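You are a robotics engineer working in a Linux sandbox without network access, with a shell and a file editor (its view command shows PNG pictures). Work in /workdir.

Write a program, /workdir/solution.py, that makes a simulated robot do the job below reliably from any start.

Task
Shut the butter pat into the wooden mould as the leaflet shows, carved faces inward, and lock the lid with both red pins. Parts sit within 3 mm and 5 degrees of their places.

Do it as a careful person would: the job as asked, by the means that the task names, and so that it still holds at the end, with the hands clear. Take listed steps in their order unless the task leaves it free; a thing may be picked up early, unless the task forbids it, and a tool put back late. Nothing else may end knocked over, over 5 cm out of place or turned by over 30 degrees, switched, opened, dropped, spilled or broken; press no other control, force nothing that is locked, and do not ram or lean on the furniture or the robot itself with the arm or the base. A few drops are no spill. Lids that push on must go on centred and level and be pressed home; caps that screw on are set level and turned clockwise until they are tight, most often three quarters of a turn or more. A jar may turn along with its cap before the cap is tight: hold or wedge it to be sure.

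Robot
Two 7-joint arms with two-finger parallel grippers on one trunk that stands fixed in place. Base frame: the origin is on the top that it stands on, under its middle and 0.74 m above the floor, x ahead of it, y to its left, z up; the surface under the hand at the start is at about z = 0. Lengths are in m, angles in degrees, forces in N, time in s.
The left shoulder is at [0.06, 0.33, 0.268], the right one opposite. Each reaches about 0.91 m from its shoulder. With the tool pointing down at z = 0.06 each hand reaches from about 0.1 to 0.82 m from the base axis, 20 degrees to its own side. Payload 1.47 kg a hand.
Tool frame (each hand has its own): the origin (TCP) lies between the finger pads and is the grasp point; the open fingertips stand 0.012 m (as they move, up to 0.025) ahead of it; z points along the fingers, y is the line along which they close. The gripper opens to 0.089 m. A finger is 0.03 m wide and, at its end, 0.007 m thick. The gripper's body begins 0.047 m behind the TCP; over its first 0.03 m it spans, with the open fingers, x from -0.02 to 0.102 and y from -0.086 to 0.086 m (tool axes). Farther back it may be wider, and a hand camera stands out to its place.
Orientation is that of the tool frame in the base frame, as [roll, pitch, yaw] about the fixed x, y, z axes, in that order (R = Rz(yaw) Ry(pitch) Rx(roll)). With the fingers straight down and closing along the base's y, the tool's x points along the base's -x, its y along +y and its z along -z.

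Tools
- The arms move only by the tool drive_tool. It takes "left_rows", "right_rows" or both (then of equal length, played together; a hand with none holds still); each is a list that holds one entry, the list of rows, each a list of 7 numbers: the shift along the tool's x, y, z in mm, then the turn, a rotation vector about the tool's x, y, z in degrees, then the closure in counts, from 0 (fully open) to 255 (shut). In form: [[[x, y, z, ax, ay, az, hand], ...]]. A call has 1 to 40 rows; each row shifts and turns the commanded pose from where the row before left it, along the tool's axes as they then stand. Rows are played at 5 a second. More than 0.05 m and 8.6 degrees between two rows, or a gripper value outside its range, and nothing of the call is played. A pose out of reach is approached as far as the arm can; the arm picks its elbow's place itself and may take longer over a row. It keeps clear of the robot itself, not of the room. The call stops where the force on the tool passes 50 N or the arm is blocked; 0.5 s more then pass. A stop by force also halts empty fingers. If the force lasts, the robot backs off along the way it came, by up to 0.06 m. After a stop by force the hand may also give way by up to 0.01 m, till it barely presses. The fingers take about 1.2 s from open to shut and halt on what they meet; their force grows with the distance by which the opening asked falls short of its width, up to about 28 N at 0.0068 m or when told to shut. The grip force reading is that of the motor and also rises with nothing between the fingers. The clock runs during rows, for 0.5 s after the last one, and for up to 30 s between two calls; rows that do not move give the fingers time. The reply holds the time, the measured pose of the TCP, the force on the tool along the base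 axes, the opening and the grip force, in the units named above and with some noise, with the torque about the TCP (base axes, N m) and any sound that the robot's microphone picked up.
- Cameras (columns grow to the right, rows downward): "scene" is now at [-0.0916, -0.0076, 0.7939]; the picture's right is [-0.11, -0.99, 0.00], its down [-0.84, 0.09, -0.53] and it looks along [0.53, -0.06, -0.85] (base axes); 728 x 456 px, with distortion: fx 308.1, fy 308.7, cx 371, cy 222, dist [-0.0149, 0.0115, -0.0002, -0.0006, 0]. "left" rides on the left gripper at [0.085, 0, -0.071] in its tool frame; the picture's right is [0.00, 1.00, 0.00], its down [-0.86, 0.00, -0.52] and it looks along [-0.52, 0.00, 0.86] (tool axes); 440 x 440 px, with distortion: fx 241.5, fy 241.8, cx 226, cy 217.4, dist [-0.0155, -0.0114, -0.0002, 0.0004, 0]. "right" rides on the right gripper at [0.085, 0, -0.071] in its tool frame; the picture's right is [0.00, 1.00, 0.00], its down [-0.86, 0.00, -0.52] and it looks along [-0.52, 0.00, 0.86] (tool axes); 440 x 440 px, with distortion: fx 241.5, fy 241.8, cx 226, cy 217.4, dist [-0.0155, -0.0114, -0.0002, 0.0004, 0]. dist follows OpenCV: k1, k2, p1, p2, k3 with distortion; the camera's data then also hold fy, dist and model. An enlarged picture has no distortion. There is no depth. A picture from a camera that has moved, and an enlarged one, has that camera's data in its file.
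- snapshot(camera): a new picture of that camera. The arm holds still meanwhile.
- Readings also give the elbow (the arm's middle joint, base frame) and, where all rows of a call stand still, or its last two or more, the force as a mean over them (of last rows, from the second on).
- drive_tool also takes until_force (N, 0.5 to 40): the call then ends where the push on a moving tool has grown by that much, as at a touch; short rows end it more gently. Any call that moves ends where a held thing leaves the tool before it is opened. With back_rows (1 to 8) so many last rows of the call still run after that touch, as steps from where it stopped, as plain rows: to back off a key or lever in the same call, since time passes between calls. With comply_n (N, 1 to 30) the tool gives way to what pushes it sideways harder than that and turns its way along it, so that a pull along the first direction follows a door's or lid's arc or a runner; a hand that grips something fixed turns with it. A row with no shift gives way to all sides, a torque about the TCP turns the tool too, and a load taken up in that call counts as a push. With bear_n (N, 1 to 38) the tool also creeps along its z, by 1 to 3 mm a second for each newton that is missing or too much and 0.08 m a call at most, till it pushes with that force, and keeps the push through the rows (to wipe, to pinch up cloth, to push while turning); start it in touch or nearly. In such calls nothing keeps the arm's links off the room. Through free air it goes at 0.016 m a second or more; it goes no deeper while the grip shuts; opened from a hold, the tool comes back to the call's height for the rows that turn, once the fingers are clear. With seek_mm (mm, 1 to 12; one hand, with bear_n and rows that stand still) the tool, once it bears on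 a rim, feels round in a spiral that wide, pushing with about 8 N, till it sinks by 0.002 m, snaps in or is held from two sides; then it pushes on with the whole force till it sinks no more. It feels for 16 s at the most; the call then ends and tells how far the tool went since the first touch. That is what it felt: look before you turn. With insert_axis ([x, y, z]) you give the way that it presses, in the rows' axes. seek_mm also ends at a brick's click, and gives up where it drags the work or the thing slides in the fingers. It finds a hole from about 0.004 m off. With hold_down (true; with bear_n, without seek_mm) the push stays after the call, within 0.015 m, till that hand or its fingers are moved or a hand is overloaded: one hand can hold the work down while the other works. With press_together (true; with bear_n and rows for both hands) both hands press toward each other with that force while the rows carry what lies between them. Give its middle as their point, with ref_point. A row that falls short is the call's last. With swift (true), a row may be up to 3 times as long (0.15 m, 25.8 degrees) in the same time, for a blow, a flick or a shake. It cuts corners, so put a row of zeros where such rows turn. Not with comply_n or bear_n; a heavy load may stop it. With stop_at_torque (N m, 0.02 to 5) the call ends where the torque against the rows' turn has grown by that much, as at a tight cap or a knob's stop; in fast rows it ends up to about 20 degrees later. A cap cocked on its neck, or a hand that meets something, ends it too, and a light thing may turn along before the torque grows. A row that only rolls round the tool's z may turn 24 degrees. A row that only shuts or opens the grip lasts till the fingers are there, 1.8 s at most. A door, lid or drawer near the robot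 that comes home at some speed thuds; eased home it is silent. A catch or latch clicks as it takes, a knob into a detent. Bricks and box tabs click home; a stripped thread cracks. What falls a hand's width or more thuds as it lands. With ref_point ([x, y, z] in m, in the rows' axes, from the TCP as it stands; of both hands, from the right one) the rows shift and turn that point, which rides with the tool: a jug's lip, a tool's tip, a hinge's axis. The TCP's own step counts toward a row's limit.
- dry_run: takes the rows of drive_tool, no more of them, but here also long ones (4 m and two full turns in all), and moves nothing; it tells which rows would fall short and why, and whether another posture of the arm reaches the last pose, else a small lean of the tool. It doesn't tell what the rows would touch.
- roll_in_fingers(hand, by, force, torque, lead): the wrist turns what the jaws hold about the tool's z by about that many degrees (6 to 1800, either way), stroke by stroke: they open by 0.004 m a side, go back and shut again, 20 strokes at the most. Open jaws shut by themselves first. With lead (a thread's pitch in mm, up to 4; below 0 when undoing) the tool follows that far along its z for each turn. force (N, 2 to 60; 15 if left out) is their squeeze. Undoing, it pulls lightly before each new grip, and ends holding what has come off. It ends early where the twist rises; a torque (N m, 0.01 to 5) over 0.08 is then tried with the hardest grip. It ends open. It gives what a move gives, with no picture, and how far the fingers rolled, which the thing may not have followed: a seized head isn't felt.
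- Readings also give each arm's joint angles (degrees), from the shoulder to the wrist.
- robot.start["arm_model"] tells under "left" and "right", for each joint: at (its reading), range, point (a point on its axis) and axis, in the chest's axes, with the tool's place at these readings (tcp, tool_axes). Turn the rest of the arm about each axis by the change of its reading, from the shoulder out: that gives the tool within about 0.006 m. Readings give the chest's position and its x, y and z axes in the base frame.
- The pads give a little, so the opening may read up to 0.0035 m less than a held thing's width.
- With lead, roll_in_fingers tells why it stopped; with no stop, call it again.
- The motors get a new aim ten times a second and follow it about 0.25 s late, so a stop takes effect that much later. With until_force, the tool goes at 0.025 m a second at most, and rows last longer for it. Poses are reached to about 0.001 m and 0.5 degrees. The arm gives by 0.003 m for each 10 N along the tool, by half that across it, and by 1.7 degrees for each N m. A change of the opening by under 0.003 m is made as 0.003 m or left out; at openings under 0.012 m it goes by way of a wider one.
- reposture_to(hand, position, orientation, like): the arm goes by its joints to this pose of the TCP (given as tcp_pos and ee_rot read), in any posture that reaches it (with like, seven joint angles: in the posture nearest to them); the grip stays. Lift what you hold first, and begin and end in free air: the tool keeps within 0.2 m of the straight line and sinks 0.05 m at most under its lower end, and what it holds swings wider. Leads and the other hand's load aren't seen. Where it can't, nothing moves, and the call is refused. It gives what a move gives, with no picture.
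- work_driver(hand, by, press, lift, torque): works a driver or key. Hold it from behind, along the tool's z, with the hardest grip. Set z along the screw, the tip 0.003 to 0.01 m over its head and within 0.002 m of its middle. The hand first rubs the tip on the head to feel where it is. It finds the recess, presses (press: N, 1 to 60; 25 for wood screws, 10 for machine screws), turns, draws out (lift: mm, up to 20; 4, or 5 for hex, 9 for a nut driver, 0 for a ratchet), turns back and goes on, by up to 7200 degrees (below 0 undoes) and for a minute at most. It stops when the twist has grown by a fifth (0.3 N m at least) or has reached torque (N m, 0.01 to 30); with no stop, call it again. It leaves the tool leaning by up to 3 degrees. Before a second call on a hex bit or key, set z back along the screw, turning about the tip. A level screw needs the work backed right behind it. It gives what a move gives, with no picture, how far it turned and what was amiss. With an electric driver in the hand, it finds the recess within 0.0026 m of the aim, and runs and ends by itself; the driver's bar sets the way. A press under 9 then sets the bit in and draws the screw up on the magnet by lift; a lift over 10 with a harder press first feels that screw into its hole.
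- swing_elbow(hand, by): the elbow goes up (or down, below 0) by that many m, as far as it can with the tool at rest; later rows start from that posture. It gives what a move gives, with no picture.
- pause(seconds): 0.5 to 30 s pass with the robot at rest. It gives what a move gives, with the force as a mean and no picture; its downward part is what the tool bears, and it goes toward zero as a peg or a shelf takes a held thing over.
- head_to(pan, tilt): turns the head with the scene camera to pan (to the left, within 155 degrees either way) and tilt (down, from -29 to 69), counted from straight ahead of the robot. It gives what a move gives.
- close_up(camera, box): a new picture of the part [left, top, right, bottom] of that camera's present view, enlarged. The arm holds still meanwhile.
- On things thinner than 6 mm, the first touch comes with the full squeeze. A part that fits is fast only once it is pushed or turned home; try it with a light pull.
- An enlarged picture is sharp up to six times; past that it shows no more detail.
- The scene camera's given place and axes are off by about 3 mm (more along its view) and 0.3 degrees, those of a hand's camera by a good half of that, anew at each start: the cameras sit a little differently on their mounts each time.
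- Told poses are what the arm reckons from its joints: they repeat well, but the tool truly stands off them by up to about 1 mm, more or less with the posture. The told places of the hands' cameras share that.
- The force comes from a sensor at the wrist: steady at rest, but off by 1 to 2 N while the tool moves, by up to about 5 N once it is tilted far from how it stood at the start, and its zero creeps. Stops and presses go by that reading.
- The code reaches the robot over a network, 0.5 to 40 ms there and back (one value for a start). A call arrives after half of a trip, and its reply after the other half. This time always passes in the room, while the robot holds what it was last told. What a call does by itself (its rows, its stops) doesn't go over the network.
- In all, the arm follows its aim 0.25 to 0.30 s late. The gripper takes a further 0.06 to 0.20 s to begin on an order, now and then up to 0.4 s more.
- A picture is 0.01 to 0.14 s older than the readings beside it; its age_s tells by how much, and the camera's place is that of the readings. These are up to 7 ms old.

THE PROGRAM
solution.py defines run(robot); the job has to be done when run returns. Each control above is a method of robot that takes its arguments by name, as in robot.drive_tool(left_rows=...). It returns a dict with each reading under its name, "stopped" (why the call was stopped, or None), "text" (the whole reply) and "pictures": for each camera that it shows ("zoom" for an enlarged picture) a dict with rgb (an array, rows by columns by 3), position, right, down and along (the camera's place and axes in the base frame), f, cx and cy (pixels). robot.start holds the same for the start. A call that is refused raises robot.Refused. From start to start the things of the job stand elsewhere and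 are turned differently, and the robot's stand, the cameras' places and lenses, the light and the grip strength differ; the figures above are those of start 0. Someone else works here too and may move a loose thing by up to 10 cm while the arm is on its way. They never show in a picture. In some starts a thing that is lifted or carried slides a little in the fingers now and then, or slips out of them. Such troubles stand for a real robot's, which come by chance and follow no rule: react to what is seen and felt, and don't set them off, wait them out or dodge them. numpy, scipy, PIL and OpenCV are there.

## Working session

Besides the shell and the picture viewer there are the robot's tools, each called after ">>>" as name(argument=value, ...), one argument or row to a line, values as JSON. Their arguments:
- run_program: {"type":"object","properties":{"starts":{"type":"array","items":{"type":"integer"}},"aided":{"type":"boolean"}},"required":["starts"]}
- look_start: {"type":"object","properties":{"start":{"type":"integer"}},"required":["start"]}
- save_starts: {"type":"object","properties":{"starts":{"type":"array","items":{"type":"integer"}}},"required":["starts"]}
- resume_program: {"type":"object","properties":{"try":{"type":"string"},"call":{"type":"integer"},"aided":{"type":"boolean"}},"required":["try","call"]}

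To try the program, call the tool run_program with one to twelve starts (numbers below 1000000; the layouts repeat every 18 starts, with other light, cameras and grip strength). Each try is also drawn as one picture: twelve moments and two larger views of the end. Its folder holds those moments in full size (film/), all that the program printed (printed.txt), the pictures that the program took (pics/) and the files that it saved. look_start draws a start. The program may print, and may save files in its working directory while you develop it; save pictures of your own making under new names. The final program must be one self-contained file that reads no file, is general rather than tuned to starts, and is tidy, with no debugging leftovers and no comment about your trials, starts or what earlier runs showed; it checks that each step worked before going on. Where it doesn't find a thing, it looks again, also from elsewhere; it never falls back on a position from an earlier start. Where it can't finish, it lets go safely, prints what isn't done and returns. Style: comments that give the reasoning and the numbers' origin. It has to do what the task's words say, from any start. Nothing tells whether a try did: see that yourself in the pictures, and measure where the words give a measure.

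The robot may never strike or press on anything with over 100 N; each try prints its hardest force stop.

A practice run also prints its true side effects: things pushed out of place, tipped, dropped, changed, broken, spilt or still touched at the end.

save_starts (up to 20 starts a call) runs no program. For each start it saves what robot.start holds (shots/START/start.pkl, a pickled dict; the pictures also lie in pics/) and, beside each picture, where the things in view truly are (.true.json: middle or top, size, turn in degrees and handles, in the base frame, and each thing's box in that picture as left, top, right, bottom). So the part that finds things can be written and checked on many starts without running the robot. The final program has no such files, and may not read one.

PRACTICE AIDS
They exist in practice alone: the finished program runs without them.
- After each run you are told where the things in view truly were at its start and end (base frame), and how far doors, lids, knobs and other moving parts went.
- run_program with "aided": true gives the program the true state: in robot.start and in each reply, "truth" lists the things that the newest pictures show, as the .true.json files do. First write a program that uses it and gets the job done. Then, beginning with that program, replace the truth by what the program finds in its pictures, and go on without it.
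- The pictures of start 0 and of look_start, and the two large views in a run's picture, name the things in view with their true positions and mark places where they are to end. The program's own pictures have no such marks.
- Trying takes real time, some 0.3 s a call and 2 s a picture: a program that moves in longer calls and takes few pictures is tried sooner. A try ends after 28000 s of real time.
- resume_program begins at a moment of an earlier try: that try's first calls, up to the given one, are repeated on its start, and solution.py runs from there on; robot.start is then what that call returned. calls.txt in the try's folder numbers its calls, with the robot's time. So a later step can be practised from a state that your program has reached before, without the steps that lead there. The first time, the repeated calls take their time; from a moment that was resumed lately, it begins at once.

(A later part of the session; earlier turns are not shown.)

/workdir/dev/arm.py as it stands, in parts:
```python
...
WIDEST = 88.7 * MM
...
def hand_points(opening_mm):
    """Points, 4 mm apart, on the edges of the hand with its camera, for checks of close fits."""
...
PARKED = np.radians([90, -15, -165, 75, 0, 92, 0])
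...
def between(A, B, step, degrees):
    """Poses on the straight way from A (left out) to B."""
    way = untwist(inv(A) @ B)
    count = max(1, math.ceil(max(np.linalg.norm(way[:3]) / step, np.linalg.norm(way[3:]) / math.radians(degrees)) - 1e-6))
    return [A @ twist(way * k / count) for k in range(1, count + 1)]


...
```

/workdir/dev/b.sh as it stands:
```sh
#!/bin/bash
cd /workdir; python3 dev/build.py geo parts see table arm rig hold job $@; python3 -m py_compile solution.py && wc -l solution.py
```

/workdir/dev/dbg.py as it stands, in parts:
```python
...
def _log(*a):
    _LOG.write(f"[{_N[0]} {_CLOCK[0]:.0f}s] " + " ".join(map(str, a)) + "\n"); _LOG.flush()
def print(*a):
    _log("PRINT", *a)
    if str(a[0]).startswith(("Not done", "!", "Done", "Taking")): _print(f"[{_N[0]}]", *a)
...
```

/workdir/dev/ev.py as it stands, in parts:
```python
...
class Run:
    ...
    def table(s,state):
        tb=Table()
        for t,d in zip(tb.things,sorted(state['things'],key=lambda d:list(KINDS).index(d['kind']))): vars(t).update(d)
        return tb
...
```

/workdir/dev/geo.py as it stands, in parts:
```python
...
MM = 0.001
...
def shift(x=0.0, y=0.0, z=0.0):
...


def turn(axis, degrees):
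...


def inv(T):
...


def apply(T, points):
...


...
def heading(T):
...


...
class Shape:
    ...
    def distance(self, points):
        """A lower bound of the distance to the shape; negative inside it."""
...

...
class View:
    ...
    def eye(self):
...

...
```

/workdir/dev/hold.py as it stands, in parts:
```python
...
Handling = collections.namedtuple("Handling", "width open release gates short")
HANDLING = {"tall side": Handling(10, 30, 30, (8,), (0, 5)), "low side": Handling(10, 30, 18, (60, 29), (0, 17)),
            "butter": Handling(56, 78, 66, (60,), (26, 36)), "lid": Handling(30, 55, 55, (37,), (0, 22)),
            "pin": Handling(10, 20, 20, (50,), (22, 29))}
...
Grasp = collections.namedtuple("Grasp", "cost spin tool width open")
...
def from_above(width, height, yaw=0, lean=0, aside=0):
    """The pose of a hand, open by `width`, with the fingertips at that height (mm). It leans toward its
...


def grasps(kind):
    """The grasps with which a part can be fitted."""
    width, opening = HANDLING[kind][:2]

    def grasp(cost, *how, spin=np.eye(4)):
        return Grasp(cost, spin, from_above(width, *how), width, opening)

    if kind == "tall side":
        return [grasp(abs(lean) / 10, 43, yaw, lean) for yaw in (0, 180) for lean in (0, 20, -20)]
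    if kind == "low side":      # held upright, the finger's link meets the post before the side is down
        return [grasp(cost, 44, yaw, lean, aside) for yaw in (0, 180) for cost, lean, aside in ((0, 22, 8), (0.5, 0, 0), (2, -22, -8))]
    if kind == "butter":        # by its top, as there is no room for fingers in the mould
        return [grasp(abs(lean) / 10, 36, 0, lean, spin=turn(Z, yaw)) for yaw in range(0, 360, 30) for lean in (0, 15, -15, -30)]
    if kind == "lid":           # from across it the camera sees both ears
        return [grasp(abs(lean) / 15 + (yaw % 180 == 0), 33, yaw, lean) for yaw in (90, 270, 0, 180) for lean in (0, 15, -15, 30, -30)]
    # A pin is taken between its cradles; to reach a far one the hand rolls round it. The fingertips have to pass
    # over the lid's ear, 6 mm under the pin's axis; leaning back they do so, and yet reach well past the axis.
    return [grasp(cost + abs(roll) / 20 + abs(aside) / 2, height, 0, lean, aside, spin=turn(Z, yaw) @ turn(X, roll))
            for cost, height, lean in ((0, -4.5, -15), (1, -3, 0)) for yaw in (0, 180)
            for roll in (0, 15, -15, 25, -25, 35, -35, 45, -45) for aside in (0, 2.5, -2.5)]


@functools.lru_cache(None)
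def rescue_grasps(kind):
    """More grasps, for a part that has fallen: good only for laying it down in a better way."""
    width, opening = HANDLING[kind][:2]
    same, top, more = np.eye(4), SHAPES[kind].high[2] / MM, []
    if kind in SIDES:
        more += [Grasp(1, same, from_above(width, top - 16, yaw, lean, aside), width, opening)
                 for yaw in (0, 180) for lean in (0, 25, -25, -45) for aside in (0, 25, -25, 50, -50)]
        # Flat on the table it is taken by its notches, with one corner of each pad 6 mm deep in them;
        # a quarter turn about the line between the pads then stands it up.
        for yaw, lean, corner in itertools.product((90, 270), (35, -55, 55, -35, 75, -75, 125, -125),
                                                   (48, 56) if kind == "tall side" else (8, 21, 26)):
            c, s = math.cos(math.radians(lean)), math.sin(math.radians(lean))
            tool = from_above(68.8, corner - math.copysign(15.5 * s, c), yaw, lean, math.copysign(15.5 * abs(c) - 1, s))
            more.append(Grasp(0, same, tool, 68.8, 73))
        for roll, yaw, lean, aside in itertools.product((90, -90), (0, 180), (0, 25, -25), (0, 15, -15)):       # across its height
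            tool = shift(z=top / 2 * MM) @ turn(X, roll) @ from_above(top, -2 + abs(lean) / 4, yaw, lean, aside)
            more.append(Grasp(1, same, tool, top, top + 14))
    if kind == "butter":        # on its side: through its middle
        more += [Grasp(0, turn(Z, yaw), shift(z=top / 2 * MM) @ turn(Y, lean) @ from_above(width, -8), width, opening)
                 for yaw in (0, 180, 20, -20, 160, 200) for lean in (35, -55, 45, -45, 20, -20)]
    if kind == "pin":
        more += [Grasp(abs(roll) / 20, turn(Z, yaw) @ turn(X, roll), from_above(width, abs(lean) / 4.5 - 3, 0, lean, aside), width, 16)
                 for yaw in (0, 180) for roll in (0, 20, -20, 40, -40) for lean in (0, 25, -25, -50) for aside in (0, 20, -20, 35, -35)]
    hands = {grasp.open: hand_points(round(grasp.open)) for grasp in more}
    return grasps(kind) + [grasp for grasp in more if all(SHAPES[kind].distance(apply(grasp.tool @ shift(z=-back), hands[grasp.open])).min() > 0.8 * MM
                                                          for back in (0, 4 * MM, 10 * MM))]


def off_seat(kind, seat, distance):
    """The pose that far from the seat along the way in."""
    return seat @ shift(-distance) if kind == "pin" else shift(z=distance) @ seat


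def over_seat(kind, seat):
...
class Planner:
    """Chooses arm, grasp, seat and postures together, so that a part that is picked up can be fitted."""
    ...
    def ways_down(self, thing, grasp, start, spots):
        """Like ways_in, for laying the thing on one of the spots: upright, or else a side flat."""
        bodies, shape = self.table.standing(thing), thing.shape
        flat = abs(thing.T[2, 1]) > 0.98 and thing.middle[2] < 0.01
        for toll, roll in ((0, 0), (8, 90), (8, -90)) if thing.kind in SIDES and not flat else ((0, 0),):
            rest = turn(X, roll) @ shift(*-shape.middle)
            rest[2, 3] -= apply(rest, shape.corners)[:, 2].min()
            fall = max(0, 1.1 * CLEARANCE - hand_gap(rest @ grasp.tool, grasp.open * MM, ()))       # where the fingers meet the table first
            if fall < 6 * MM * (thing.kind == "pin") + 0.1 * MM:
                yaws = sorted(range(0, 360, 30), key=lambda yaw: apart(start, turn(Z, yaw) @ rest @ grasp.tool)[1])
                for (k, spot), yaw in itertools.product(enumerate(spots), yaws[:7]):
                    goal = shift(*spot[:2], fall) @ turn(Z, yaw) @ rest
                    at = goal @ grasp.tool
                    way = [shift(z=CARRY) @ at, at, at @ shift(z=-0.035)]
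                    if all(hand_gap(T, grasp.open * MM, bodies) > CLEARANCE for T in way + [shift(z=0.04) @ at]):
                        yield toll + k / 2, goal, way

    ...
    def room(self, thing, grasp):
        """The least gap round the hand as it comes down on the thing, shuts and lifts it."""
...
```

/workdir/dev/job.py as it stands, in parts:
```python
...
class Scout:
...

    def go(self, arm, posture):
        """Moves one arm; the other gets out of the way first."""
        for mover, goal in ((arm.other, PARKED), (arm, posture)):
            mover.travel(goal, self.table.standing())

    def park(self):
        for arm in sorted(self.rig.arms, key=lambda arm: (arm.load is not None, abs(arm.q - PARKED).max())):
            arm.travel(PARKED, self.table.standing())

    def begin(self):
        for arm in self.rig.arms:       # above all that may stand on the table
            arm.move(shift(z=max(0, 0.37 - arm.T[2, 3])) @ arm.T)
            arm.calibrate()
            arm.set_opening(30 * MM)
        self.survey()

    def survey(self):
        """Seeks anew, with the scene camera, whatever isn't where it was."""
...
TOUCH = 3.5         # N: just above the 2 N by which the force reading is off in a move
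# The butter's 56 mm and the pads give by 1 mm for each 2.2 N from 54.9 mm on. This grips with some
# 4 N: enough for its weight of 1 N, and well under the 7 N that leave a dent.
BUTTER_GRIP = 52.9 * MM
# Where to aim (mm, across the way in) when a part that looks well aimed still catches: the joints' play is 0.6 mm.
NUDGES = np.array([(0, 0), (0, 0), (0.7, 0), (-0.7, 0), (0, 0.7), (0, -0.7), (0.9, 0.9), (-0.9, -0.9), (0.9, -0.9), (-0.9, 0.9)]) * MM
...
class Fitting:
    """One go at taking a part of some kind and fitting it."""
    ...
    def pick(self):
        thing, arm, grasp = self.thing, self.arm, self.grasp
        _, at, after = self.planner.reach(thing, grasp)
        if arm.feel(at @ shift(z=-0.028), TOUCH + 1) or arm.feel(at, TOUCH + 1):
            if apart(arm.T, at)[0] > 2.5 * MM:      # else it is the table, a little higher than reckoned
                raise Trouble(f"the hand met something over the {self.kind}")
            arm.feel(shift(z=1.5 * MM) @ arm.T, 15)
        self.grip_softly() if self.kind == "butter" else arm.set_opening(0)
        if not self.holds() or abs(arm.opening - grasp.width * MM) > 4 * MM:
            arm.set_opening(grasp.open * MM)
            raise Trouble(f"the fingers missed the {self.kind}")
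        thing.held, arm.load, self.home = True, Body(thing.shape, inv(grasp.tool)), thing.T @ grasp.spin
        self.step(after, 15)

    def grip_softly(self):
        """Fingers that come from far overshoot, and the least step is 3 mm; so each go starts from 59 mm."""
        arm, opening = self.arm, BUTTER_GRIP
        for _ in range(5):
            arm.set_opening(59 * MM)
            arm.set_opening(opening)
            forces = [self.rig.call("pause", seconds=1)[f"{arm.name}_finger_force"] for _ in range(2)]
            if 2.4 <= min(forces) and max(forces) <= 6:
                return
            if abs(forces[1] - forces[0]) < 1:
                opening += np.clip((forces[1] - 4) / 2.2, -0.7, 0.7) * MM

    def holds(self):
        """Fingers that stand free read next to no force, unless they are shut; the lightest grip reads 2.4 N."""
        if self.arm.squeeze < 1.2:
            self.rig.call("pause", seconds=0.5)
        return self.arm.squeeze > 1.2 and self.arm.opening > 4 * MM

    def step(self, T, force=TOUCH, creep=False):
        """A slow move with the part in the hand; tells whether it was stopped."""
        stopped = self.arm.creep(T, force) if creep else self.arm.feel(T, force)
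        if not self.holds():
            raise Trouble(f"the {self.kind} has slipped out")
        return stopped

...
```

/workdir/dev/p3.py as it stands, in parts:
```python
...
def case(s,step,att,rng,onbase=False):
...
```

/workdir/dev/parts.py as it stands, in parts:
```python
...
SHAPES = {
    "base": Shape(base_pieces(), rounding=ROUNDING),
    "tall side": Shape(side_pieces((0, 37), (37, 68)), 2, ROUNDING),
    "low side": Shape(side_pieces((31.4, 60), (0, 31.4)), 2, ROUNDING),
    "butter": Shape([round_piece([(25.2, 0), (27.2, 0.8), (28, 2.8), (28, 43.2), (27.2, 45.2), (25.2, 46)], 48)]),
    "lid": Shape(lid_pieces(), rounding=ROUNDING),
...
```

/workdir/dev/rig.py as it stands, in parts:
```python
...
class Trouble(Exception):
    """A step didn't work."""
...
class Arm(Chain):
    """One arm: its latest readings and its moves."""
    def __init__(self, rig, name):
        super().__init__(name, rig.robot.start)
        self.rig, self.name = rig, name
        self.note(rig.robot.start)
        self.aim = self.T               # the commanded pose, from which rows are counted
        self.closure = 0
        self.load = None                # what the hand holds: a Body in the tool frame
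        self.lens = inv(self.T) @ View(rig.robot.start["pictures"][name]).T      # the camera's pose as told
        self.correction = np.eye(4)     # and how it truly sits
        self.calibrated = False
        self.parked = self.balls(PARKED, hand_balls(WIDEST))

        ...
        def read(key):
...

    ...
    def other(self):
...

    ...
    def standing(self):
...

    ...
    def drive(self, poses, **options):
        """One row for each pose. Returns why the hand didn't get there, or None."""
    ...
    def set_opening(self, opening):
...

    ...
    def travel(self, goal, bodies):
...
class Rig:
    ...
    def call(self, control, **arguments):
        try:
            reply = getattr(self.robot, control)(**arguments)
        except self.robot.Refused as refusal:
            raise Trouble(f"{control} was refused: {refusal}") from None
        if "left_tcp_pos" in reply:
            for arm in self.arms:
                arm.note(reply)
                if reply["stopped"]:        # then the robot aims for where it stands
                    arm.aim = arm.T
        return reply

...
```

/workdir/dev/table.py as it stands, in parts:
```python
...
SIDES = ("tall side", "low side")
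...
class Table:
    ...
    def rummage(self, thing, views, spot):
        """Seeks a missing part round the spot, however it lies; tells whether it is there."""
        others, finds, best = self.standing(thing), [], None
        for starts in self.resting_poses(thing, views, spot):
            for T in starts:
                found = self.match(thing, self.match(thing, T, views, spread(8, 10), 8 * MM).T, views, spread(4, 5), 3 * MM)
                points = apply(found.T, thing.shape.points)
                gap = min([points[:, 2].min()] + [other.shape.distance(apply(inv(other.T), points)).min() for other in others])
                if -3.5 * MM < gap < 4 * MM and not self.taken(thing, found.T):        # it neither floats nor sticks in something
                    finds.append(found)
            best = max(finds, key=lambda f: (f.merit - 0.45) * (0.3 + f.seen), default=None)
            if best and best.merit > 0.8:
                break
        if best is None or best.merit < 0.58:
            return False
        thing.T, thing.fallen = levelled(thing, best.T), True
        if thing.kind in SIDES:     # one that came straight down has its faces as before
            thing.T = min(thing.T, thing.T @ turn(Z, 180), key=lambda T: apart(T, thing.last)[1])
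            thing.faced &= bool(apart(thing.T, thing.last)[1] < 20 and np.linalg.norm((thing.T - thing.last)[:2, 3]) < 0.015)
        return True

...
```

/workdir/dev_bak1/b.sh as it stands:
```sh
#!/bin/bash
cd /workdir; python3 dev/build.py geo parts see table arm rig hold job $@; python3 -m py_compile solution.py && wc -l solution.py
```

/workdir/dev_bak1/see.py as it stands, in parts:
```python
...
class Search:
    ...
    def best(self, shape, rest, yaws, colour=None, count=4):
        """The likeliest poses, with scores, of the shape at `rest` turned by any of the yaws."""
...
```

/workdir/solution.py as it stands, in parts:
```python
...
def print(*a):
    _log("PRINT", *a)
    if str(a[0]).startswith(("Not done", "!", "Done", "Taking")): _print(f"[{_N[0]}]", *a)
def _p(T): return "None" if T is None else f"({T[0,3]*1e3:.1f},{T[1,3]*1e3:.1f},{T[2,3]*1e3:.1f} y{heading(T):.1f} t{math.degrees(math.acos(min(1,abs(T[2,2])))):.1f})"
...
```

```bash
cd /workdir/dev; python3 - <<'EOF'
s=open('hold.py').read()
old=s[s.index('@functools.lru_cache(None)\ndef rescue_grasps'):s.index('def off_seat(')]
new='''@functools.lru_cache(None)
def rescue_grasps(kind):
    """More grasps, for a part that has fallen: good only for laying it down in a better way or place."""
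    width, opening = HANDLING[kind][:2]
    shape, same, more = SHAPES[kind], np.eye(4), []
    top, middle = shape.high[2] / MM, shift(*shape.middle)
    if kind in SIDES:
        more += [Grasp(1, same, from_above(width, top - 16, yaw, lean, aside), width, opening)
                 for yaw in (0, 180) for lean in (0, 25, -25, -45) for aside in (0, 25, -25, 50, -50)]
        # Flat on the table it is taken by its notches, with one corner of each pad 6 mm deep in them;
        # a quarter turn about the line between the pads then stands it up.
        for yaw, lean, corner in itertools.product((90, 270), (35, -55, 55, -35, 75, -75, 90, -90, 125, -125),
                                                   (48, 56, 71) if kind == "tall side" else (8, 21, 28)):
            c, s = math.cos(math.radians(lean)), math.sin(math.radians(lean))
            tool = from_above(68.8, corner - np.sign(c) * 15.5 * abs(s), yaw, lean, np.sign(s) * (15.5 * abs(c) - 1))
            more.append(Grasp(0, same, tool, 68.8, 73))
        for roll, yaw, lean, aside in itertools.product((90, -90), (0, 180), (0, 25, -25), (0, 15, -15)):       # across its height
            more.append(Grasp(1, same, middle @ turn(X, roll) @ from_above(top, abs(lean) / 4 - 2, yaw, lean, aside), top, top + 14))
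    if kind == "butter":        # on its side: through its middle, leaning toward either end, or by its flat ends
        for flip, yaw in itertools.product((0, 180), (0, 180, 20, -20, 160, 200)):
            spin = middle @ turn(X, flip) @ turn(Z, yaw) @ inv(middle)
            more += [Grasp(0, spin, middle @ turn(Y, lean) @ from_above(width, -8), width, 68) for lean in (35, -55, 45, -35, 20, 90)]
            more += [Grasp(1, spin, middle @ turn(Y, 90) @ from_above(top, 0, 90), top, top + 16)]
    if kind == "pin":           # by one end or, if it lies along something, by both
        for yaw, roll in itertools.product((0, 180), (0, 20, -20, 40, -40)):
            spin = turn(Z, yaw) @ turn(X, roll)
            more += [Grasp(abs(roll) / 20, spin, from_above(width, abs(lean) / 4.5 - 3, 0, lean, aside), width, 16)
                     for lean in (0, 25, -25, -50) for aside in (0, 20, -20, 35, -35)]
            more += [Grasp(2 + abs(roll) / 20, spin, from_above(70, -3, 90, 0, aside), 70, 80) for aside in (0, 12, -12)]
    return grasps(kind) + [grasp for grasp in more if all(shape.distance(apply(grasp.tool @ shift(z=-back), hand_points(round(grasp.open)))).min() > 0.8 * MM
                                                          for back in (0, 4 * MM, 10 * MM))]


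'''
s=s.replace(old,new)
old=s[s.index('        """Like ways_in, for laying'):s.index("            rest[2, 3] -= apply(rest, shape.corners)[:, 2].min()\n            fall")]
new='''        """Like ways_in, for laying the thing on one of the spots: upright if the grasp allows it, else flat."""
        bodies, shape = self.table.standing(thing), thing.shape
        flat = [turn(X if thing.kind in SIDES else Y, angle) for angle in (90, -90)] if thing.kind in SIDES + ("butter",) else []
        for toll, R in [(0, np.eye(4))] + [(10, R) for R in flat]:
            rest = R @ shift(*-shape.middle)
'''
s=s.replace(old,new)
open('hold.py','w').write(s)

s=open('table.py').read()
s=s.replace('''        others, finds, best = self.standing(thing), [], None
''','''        others, finds, best = [other for other in self.standing(thing) if other is not self.leaflet], [], None
''')
s=s.replace("if best is None or best.merit < 0.58:\n            return False\n        thing.T, thing.fallen","if best is None or best.merit < 0.68:       # chance gives up to 0.63 among the many poses tried\n            return False\n        thing.T, thing.fallen")
open('table.py','w').write(s)

s=open('hold.py').read()
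s=s.replace('''"butter": Handling(56, 78, 66, (60,), (26, 36))''','''"butter": Handling(56, 78, 66, (60,), (30, 40))''')
s=s.replace('''    if kind == "butter":        # by its top, as there is no room for fingers in the mould
        return [grasp(abs(lean) / 10, 36, 0,''','''    if kind == "butter":        # by its top 14 mm, as there is no room for fingers in the mould
        return [grasp(abs(lean) / 10, 32, 0,''')
open('hold.py','w').write(s)

s=open('rig.py').read()
s=s.replace('''        self.load = None                # what''','''        self.jolted = False             # a call was stopped since the grip was last checked
        self.load = None                # what''')
s=s.replace('''                    arm.aim = arm.T
        return reply''','''                    arm.aim, arm.jolted = arm.T, True
        return reply''')
open('rig.py','w').write(s)

s=open('job.py').read()
old=s[s.index('    def holds(self):'):s.index('    def step(self')]
new='''    def holds(self):
        """Fingers that stand free read next to no force, unless they are shut; the lightest grip reads 2.4 N.
        After a slip they take a moment to settle."""
        arm = self.arm
        if arm.jolted or arm.squeeze < 2:
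            self.rig.call("pause", seconds=0.8)
            arm.jolted = False
        return arm.squeeze > 1.2 and arm.opening > 4 * MM

'''
s=s.replace(old,new)
old=s[s.index('    def go(self, arm, posture):'):s.index('    def begin(self):')]
new='''    def go(self, arm, posture):
        """Moves one arm; the other gets out of the way first."""
        try:
            arm.other.travel(PARKED, self.table.standing())
        except NoWay:
            self.park()
        arm.travel(posture, self.table.standing())

    def park(self):
        """Each arm may be in the other's way, so the first is tried again after the second."""
        first, second = sorted(self.rig.arms, key=lambda arm: (arm.load is not None, abs(arm.q - PARKED).max()))
        with contextlib.suppress(NoWay):
            first.travel(PARKED, self.table.standing())
        for arm in (second, first):
            arm.travel(PARKED, self.table.standing())

'''
s=s.replace(old,new)
s=s.replace('''self.grip_softly() if self.kind == "butter" else arm.set_opening(0)''','''self.grip_softly() if self.kind == "butter" else arm.set_opening(0)''')
old=s[s.index('        """Fingers that come from far overshoot'):s.index("            forces = [self.rig.call")]
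new='''        """Fingers that come from far overshoot, and the least step is 3 mm; so each go starts from 3 mm over the butter's width."""
        arm, opening = self.arm, (self.grasp.width - BUTTER_SQUEEZE) * MM
        for _ in range(5):
            arm.set_opening((self.grasp.width + 3) * MM)
            arm.set_opening(opening)
'''
s=s.replace(old,new)
old=s[s.index("# The butter's 56 mm and the pads"):s.index("# Where to aim (mm")]
new='''# mm by which the opening asked falls short of the butter's width. Butter and pads give by 1 mm for each 2.2 N,
# after the first 1.1 mm; so this grips with some 4 N: enough for its weight of 1 N, and well under the 7 N that dent it.
BUTTER_SQUEEZE = 3
'''
s=s.replace(old,new)
open('job.py','w').write(s)
EOF
cat > drop.py <<'EOF'
from job import *


# dev only: drops the carried part on the way
GOES = 60
_DROPS = collections.Counter(); _RNG = [None]; _ARMED = [None]
_MAXDROPS = {"tall side": 3, "low side": 3, "butter": 1, "lid": 1, "pin": 2}
_bring = Fitting.bring
def _drop_bring(self):
    if _RNG[0] is None: _RNG[0] = np.random.default_rng(int(abs(self.rig.robot.start["left_tcp_pos"][0]) * 1e4))
    _ARMED[0] = self if _DROPS[self.kind] < _MAXDROPS[self.kind] and _RNG[0].random() < 0.8 else None
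    try: _bring(self)
    finally: _ARMED[0] = None
Fitting.bring = _drop_bring
_move = Arm.move
def _drop_move(self, *poses):
    f = _ARMED[0]
    if f is None or f.arm is not self or len(poses) < 3: return _move(self, *poses)
    _ARMED[0] = None; _DROPS[f.kind] += 1
    way = [T for A, B in zip((self.aim,) + poses, poses) for T in between(A, B, 0.025, 7)]
    k = int(_RNG[0].integers(1, len(way))); way = way + [way[-1]] * 3
    if k > 30: self.drive(way[:k - 20]); way = way[k - 20:]; k = 20
    rows = self.rows(way[:k + 3])
    for row in rows[k:]: row[6] = int(round(255 * (1 - (f.grasp.width + 8) * MM / WIDEST)))
    self.rig.call("drive_tool", **{f"{self.name}_rows": [rows]}); self.aim = way[k + 2]
    self.drive([self.aim] * 4)
    _log("DROPPED", f.kind, k, len(way) - 3)
    raise Trouble(f"dropped the {f.kind}")
Arm.move = _drop_move
EOF
cat build.py; cd /workdir; export OMP_NUM_THREADS=1 OPENBLAS_NUM_THREADS=1; (timeout 570 python3 dev/p3.py 0 tallflat tallflatbase lowflat > /tmp/a.txt 2>&1 & timeout 570 python3 dev/p3.py 1 pin lidup butterside  > /tmp/b.txt 2>&1; wait); cat /tmp/a.txt /tmp/b.txt
```

```text
import sys,re
out=''
for f in sys.argv[1:]:
    s=open(f'/workdir/dev/{f}.py').read()
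    s=re.sub(r'^from (geo|arm|rig|parts|see|job|shapes|table|hold) import \*\n','',s,flags=re.M)
    out+=s.rstrip('\n')+'\n\n'
open('/workdir/solution.py','w').write(out.rstrip('\n')+'\n')
{'tall side': 126, 'low side': 130, 'lid': 20, 'butter': 132, 'pin': 338}
tallflat 0:rescue(w69 up1 d1 10s) 1:rescue(w69 up1 d1 10s) 2:rescue(w69 up0 d10 4s) 3:rescue(w69 up1 d1 11s) 7:rescue(w69 up1 d1 10s) 11:rescue(w69 up0 d10 2s) 13:rescue(w69 up1 d1 10s) 17:rescue(w69 up1 d3 9s)
tallflatbase 0:NONE(gap-1 sp4 0s) 1:rescue(w68 up0 d10 3s) 2:rescue(w69 up0 d10 3s) 3:rescue(w69 up0 d11 6s) 7:rescue(w69 up1 d1 7s) 11:rescue(w68 up0 d10 1s) 13:rescue(w69 up1 d1 6s) 17:rescue(w69 up0 d10 2s)
lowflat 0:rescue(w69 up0 d10 11s) 1:rescue(w69 up0 d10 6s) 2:rescue(w69 up0 d10 5s) 3:rescue(w69 up1 d2 9s) 7:rescue(w69 up0 d11 9s) 11:rescue(w69 up0 d10 3s) 13:rescue(w69 up1 d1 4s) 17:rescue(w69 up1 d1 6s)
{'tall side': 126, 'low side': 130, 'lid': 20, 'butter': 132, 'pin': 338}
pin 0:direct(1s) 1:direct(2s) 2:NONE(gap2 sp4 1s) 3:direct(2s) 7:direct(1s) 11:rescue(w10 up1 d0 1s) 13:direct(1s) 17:direct(0s)
lidup 0:direct(0s) 1:direct(0s) 2:direct(0s) 3:direct(0s) 7:direct(0s) 11:direct(0s) 13:direct(2s) 17:direct(2s)
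butterside 0:rescue(w56 up1 d9J 5s) 1:rescue(w56 up1 d1 7s) 2:rescue(w56 up1 d1 7s) 3:rescue(w56 up1 d1 10s) 7:rescue(w56 up1 d1 7s) 11:rescue(w56 up0 d10 3s) 13:rescue(w56 up1 d7J 9s) 17:rescue(w56 up0 d12 2s)
```

```bash
cd /workdir
cat > dev/p4.py <<'EOF'
import sys; sys.argv=sys.argv[:1]+['1']
from p3 import *
import p3
orig=Planner.fetch
def f(self,things,ch,ways):
    r=orig(self,things,ch,ways)
    if r is None and len(ch)>200:
        th=things[0];rooms=np.array([self.room(th,g) for g in ch]);print(th.middle,heading(th.T),np.sort(rooms)[-5:]*1e3,[(o.kind,round(o.shape.distance(apply(inv(o.T),apply(th.T,th.shape.points))).min()*1e3)) for o in self.table.standing(th) if o.seat is None])
    return r
Planner.fetch=f
print([case(s,6,np.eye(4),rng) for s in (0,1,2,3,5,7,9,10,12,15,16,2,3,5)])
EOF
OMP_NUM_THREADS=1 python3 dev/p4.py 2>&1 | tail -8
```

```text
{'tall side': 126, 'low side': 130, 'lid': 20, 'butter': 132, 'pin': 338}
[0.22 0.06 0.01] -13.078485775810467 [-1.98 -1.98 -1.98 -0.4   1.15] [('leaflet', 195), ('base', 2), ('board', 98), ('rack', 244), ('pin', 300)]
[ 0.14 -0.02  0.01] -157.66142756410463 [1.87 1.87 1.87 1.87 1.87] [('leaflet', 269), ('base', 1), ('board', 62), ('rack', 305), ('pin', 259)]
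['direct(1s)', 'direct(2s)', 'NONE(gap2 sp4 2s)', 'direct(3s)', 'direct(1s)', 'direct(1s)', 'NONE(gap1 sp4 2s)', 'direct(1s)', 'rescue(w10 up1 d1 5s)', 'direct(2s)', 'direct(1s)', 'rescue(w10 up1 d0 2s)', 'direct(1s)', 'direct(2s)']
```

```bash
cd /workdir; dev/b.sh dbg drop; python3 - <<'EOF'
s=open('/workdir/solution.py').read()
s=s.replace('"Done", "Taking")','"Done")')
open('/workdir/solution.py','w').write(s)
EOF
tail -5 solution.py
```

```text
2353 solution.py
    self.rig.call("drive_tool", **{f"{self.name}_rows": [rows]}); self.aim = way[k + 2]
    self.drive([self.aim] * 4)
    _log("DROPPED", f.kind, k, len(way) - 3)
    raise Trouble(f"dropped the {f.kind}")
Arm.move = _drop_move
```

>>> run_program(
  starts=[75,76,77,79],
)

```text
start 75: the program ran to its end; ended at 2977 s after 1850 calls; force stops 0; side effects: none; picture: runs/020_start75/film.png
truly, at the start (base frame, m): butter mould base middle [0.284, 0.156, 0.058], turned -174.0 degrees; tall carved side middle [0.409, 0.401, 0.044], turned -106.0 degrees; low carved side middle [0.352, 0.418, 0.04], turned -106.0 degrees; tall carved side middle [0.294, 0.435, 0.044], turned -106.0 degrees; butter pat middle [0.184, -0.123, 0.03], turned 154.0 degrees; mould lid middle [0.388, -0.282, 0.035], turned 67.0 degrees; locking pin middle [0.238, -0.235, 0.027], turned -105.0 degrees; locking pin middle [0.222, -0.298, 0.027], turned -105.0 degrees; slotted rack middle [0.323, 0.427, 0.011], turned -106.0 degrees; butter mould leaflet middle [0.613, -0.278, 0.133], turned -85.0 degrees; butter board middle [0.306, -0.232, 0.013], turned -105.0 degrees
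truly, at the end (base frame, m): butter mould base middle [0.285, 0.156, 0.058], turned -174.0 degrees; tall carved side middle [0.28, 0.197, 0.044], turned 6.0 degrees; low carved side middle [0.245, 0.153, 0.048], turned 96.0 degrees; tall carved side middle [0.289, 0.117, 0.044], turned -174.0 degrees; low carved side middle [0.324, 0.161, 0.048], turned -84.0 degrees; mould lid middle [0.284, 0.157, 0.093], turned 6.0 degrees; locking pin middle [0.22, 0.0, 0.005], turned -120.0 degrees; locking pin middle [0.305, -0.056, 0.005], turned -43.0 degrees
[1850] Not done: pin, pin.

start 76: the program ran to its end; ended at 4010 s after 2464 calls; force stops 0; side effects: none; picture: runs/020_start76/film.png
truly, at the start (base frame, m): butter mould base middle [0.476, -0.148, 0.058], turned 129.0 degrees; tall carved side middle [0.173, 0.06, 0.044], turned -5.0 degrees; low carved side middle [0.168, 0.0, 0.04], turned -5.0 degrees; tall carved side middle [0.162, -0.06, 0.044], turned -5.0 degrees; low carved side middle [0.157, -0.12, 0.04], turned -5.0 degrees; butter pat middle [0.739, -0.207, 0.023], turned -39.0 degrees; mould lid middle [0.719, 0.071, 0.035], turned 172.0 degrees; locking pin middle [0.76, -0.09, 0.027], turned 0.0 degrees; locking pin middle [0.825, -0.09, 0.027], turned 0.0 degrees; butter board middle [0.74, -0.025, 0.013], turned 0.0 degrees; butter mould leaflet middle [0.821, 0.272, 0.133], turned -6.0 degrees; slotted rack middle [0.165, -0.03, 0.011], turned -5.0 degrees
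truly, at the end (base frame, m): butter mould base middle [0.476, -0.148, 0.058], turned 129.0 degrees; tall carved side middle [0.507, -0.123, 0.044], turned -51.0 degrees; low carved side middle [0.451, -0.116, 0.048], turned 39.0 degrees; tall carved side middle [0.445, -0.173, 0.044], turned 129.0 degrees; low carved side middle [0.501, -0.18, 0.048], turned -141.0 degrees; mould lid middle [0.476, -0.148, 0.093], turned 129.0 degrees; locking pin middle [0.672, -0.264, 0.005], turned 136.0 degrees; locking pin middle [0.519, 0.081, 0.005], turned 0.0 degrees; thermos pump button middle [0.48, 0.71, 0.304], slid to -0.0 (shut 0.0, open 0.026); pump thermos lid middle [0.48, 0.709, 0.275], turned to 0.0 degrees (shut 0.0, open 100.0); pump thermos middle [0.48, 0.709, 0.135], turned 0.0 degrees; dinner plate middle [0.22, 0.63, 0.021], turned -90.0 degrees
truly, parts that move: thermos pump button slides from 0 (shut) to 26 (open) mm: -0 at the start, -0 to -0 on the way, -0 at the end; pump thermos lid turns from 0 (shut) to 100 (open) degrees: 0 at the start, 0 to 0 on the way, 0 at the end
[2464] Not done: pin, pin.

start 77: the program ran to its end; ended at 3405 s after 2051 calls; force stops 0; side effects: none; picture: runs/020_start77/film.png
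truly, at the start (base frame, m): butter mould base middle [0.196, 0.143, 0.058], turned -67.0 degrees; tall carved side middle [0.414, 0.417, 0.044], turned -77.0 degrees; low carved side middle [0.356, 0.403, 0.04], turned -77.0 degrees; tall carved side middle [0.297, 0.39, 0.044], turned -77.0 degrees; low carved side middle [0.239, 0.376, 0.04], turned -77.0 degrees; butter pat middle [0.195, -0.111, 0.033], turned -100.0 degrees; mould lid middle [0.361, -0.294, 0.035], turned -88.0 degrees; locking pin middle [0.236, -0.209, 0.027], turned -85.0 degrees; locking pin middle [0.242, -0.273, 0.027], turned -85.0 degrees; butter mould leaflet middle [0.607, -0.15, 0.133], turned -87.0 degrees; slotted rack middle [0.326, 0.396, 0.011], turned -77.0 degrees; butter board middle [0.299, -0.183, 0.013], turned -85.0 degrees
truly, at the end (base frame, m): butter mould base middle [0.196, 0.143, 0.058], turned -67.0 degrees; tall carved side middle [0.16, 0.127, 0.044], turned 114.0 degrees; low carved side middle [0.237, 0.095, 0.048], turned 171.0 degrees; tall carved side middle [0.233, 0.158, 0.044], turned -67.0 degrees; low carved side middle [0.237, 0.376, 0.04], turned -77.0 degrees; butter pat middle [0.195, -0.111, 0.033], turned -100.0 degrees; mould lid middle [0.361, -0.294, 0.035], turned -88.0 degrees; locking pin middle [0.236, -0.209, 0.027], turned -85.0 degrees; locking pin middle [0.242, -0.273, 0.027], turned -85.0 degrees
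[2051] Not done: low side, low side, butter, lid, pin, pin.

start 79: the program ran to its end; ended at 4983 s after 2841 calls; force stops 0; side effects: none; picture: runs/020_start79/film.png
truly, at the start (base frame, m): butter mould base middle [0.332, 0.118, 0.058], turned -17.0 degrees; tall carved side middle [0.415, 0.37, 0.044], turned -90.0 degrees; low carved side middle [0.355, 0.37, 0.04], turned -90.0 degrees; tall carved side middle [0.295, 0.37, 0.044], turned -90.0 degrees; butter pat middle [0.181, -0.151, 0.03], turned -125.0 degrees; mould lid middle [0.359, -0.257, 0.035], turned 87.0 degrees; locking pin middle [0.26, -0.21, 0.027], turned -90.0 degrees; locking pin middle [0.26, -0.275, 0.027], turned -90.0 degrees; butter mould leaflet middle [0.63, -0.26, 0.133], turned -90.0 degrees; butter board middle [0.325, -0.19, 0.013], turned -90.0 degrees; slotted rack middle [0.325, 0.37, 0.011], turned -90.0 degrees
truly, at the end (base frame, m): butter mould base middle [0.331, 0.117, 0.058], turned -17.0 degrees; tall carved side middle [0.32, 0.078, 0.044], turned 163.0 degrees; low carved side middle [0.37, 0.105, 0.048], turned -107.0 degrees; tall carved side middle [0.343, 0.155, 0.044], turned -17.0 degrees; low carved side middle [0.293, 0.128, 0.048], turned 73.0 degrees; mould lid middle [0.332, 0.116, 0.093], turned 163.0 degrees; locking pin middle [0.54, 0.062, 0.005], turned 90.0 degrees; locking pin middle [0.256, 0.139, 0.095], turned -17.0 degrees
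[2841] Not done: pin.
```

```bash
cd /workdir; ls; ls dev runs; wc -l dev/*.py; cat dev/b.sh
```

```text
__pycache__
dev
dev_bak1
pics
runs
shots
solution.py
start0
tab.py
dev:
arm.py
b.sh
build.py
c1.py
c2.py
d2.py
data.py
dbg.py
dims.py
drop.py
e1.py
e2.py
e3.py
ev.py
f1.py
f2.py
f3.py
fing.py
geo.py
h1.py
h2.py
hold.py
job.py
job_v1.py
job_v2.py
k1.py
kin.py
lg.sh
mont.py
mot.py
p1.py
p2.py
p3.py
p4.py
parts.py
rect.py
rig.py
rs.py
see.py
shapes.py
t1.py
t2.py
t3.py
table.py
tr.py
x1.py
x2.py
x3.py

runs:
002_start1
003_start1
004_start1
005_start19
006_start36
006_start37
006_start38
006_start39
006_start40
006_start41
006_start42
006_start43
006_start44
006_start45
006_start46
006_start47
007_start48
007_start49
007_start50
007_start51
007_start52
007_start53
008_start0
008_start2
008_start3
009_start2
010_start0
010_start2
010_start3
010_start5
011_start3
012_start54
012_start55
012_start56
012_start57
013_start54
014_start54
015_start54
016_start54
017_start55
018_start57
019_start67
019_start71
019_start72
019_start74
020_start75
020_start76
020_start77
020_start79
   219 dev/arm.py
     7 dev/build.py
    27 dev/c1.py
    17 dev/c2.py
    13 dev/d2.py
    23 dev/data.py
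    78 dev/dbg.py
    53 dev/dims.py
    29 dev/drop.py
    14 dev/e1.py
    22 dev/e2.py
    16 dev/e3.py
    48 dev/ev.py
    19 dev/f1.py
    10 dev/f2.py
    10 dev/f3.py
    41 dev/fing.py
   299 dev/geo.py
     9 dev/h1.py
    16 dev/h2.py
   313 dev/hold.py
   609 dev/job.py
   242 dev/job_v1.py
   445 dev/job_v2.py
    17 dev/k1.py
    51 dev/kin.py
    11 dev/mont.py
    32 dev/mot.py
     8 dev/p1.py
    32 dev/p2.py
    28 dev/p3.py
    11 dev/p4.py
    61 dev/parts.py
    30 dev/rect.py
   295 dev/rig.py
    37 dev/rs.py
   153 dev/see.py
    38 dev/shapes.py
    18 dev/t1.py
    21 dev/t2.py
    14 dev/t3.py
   299 dev/table.py
     7 dev/tr.py
    56 dev/x1.py
    27 dev/x2.py
    23 dev/x3.py
  3848 total
#!/bin/bash
cd /workdir; python3 dev/build.py geo parts see table arm rig hold job $@; python3 -m py_compile solution.py && wc -l solution.py
```

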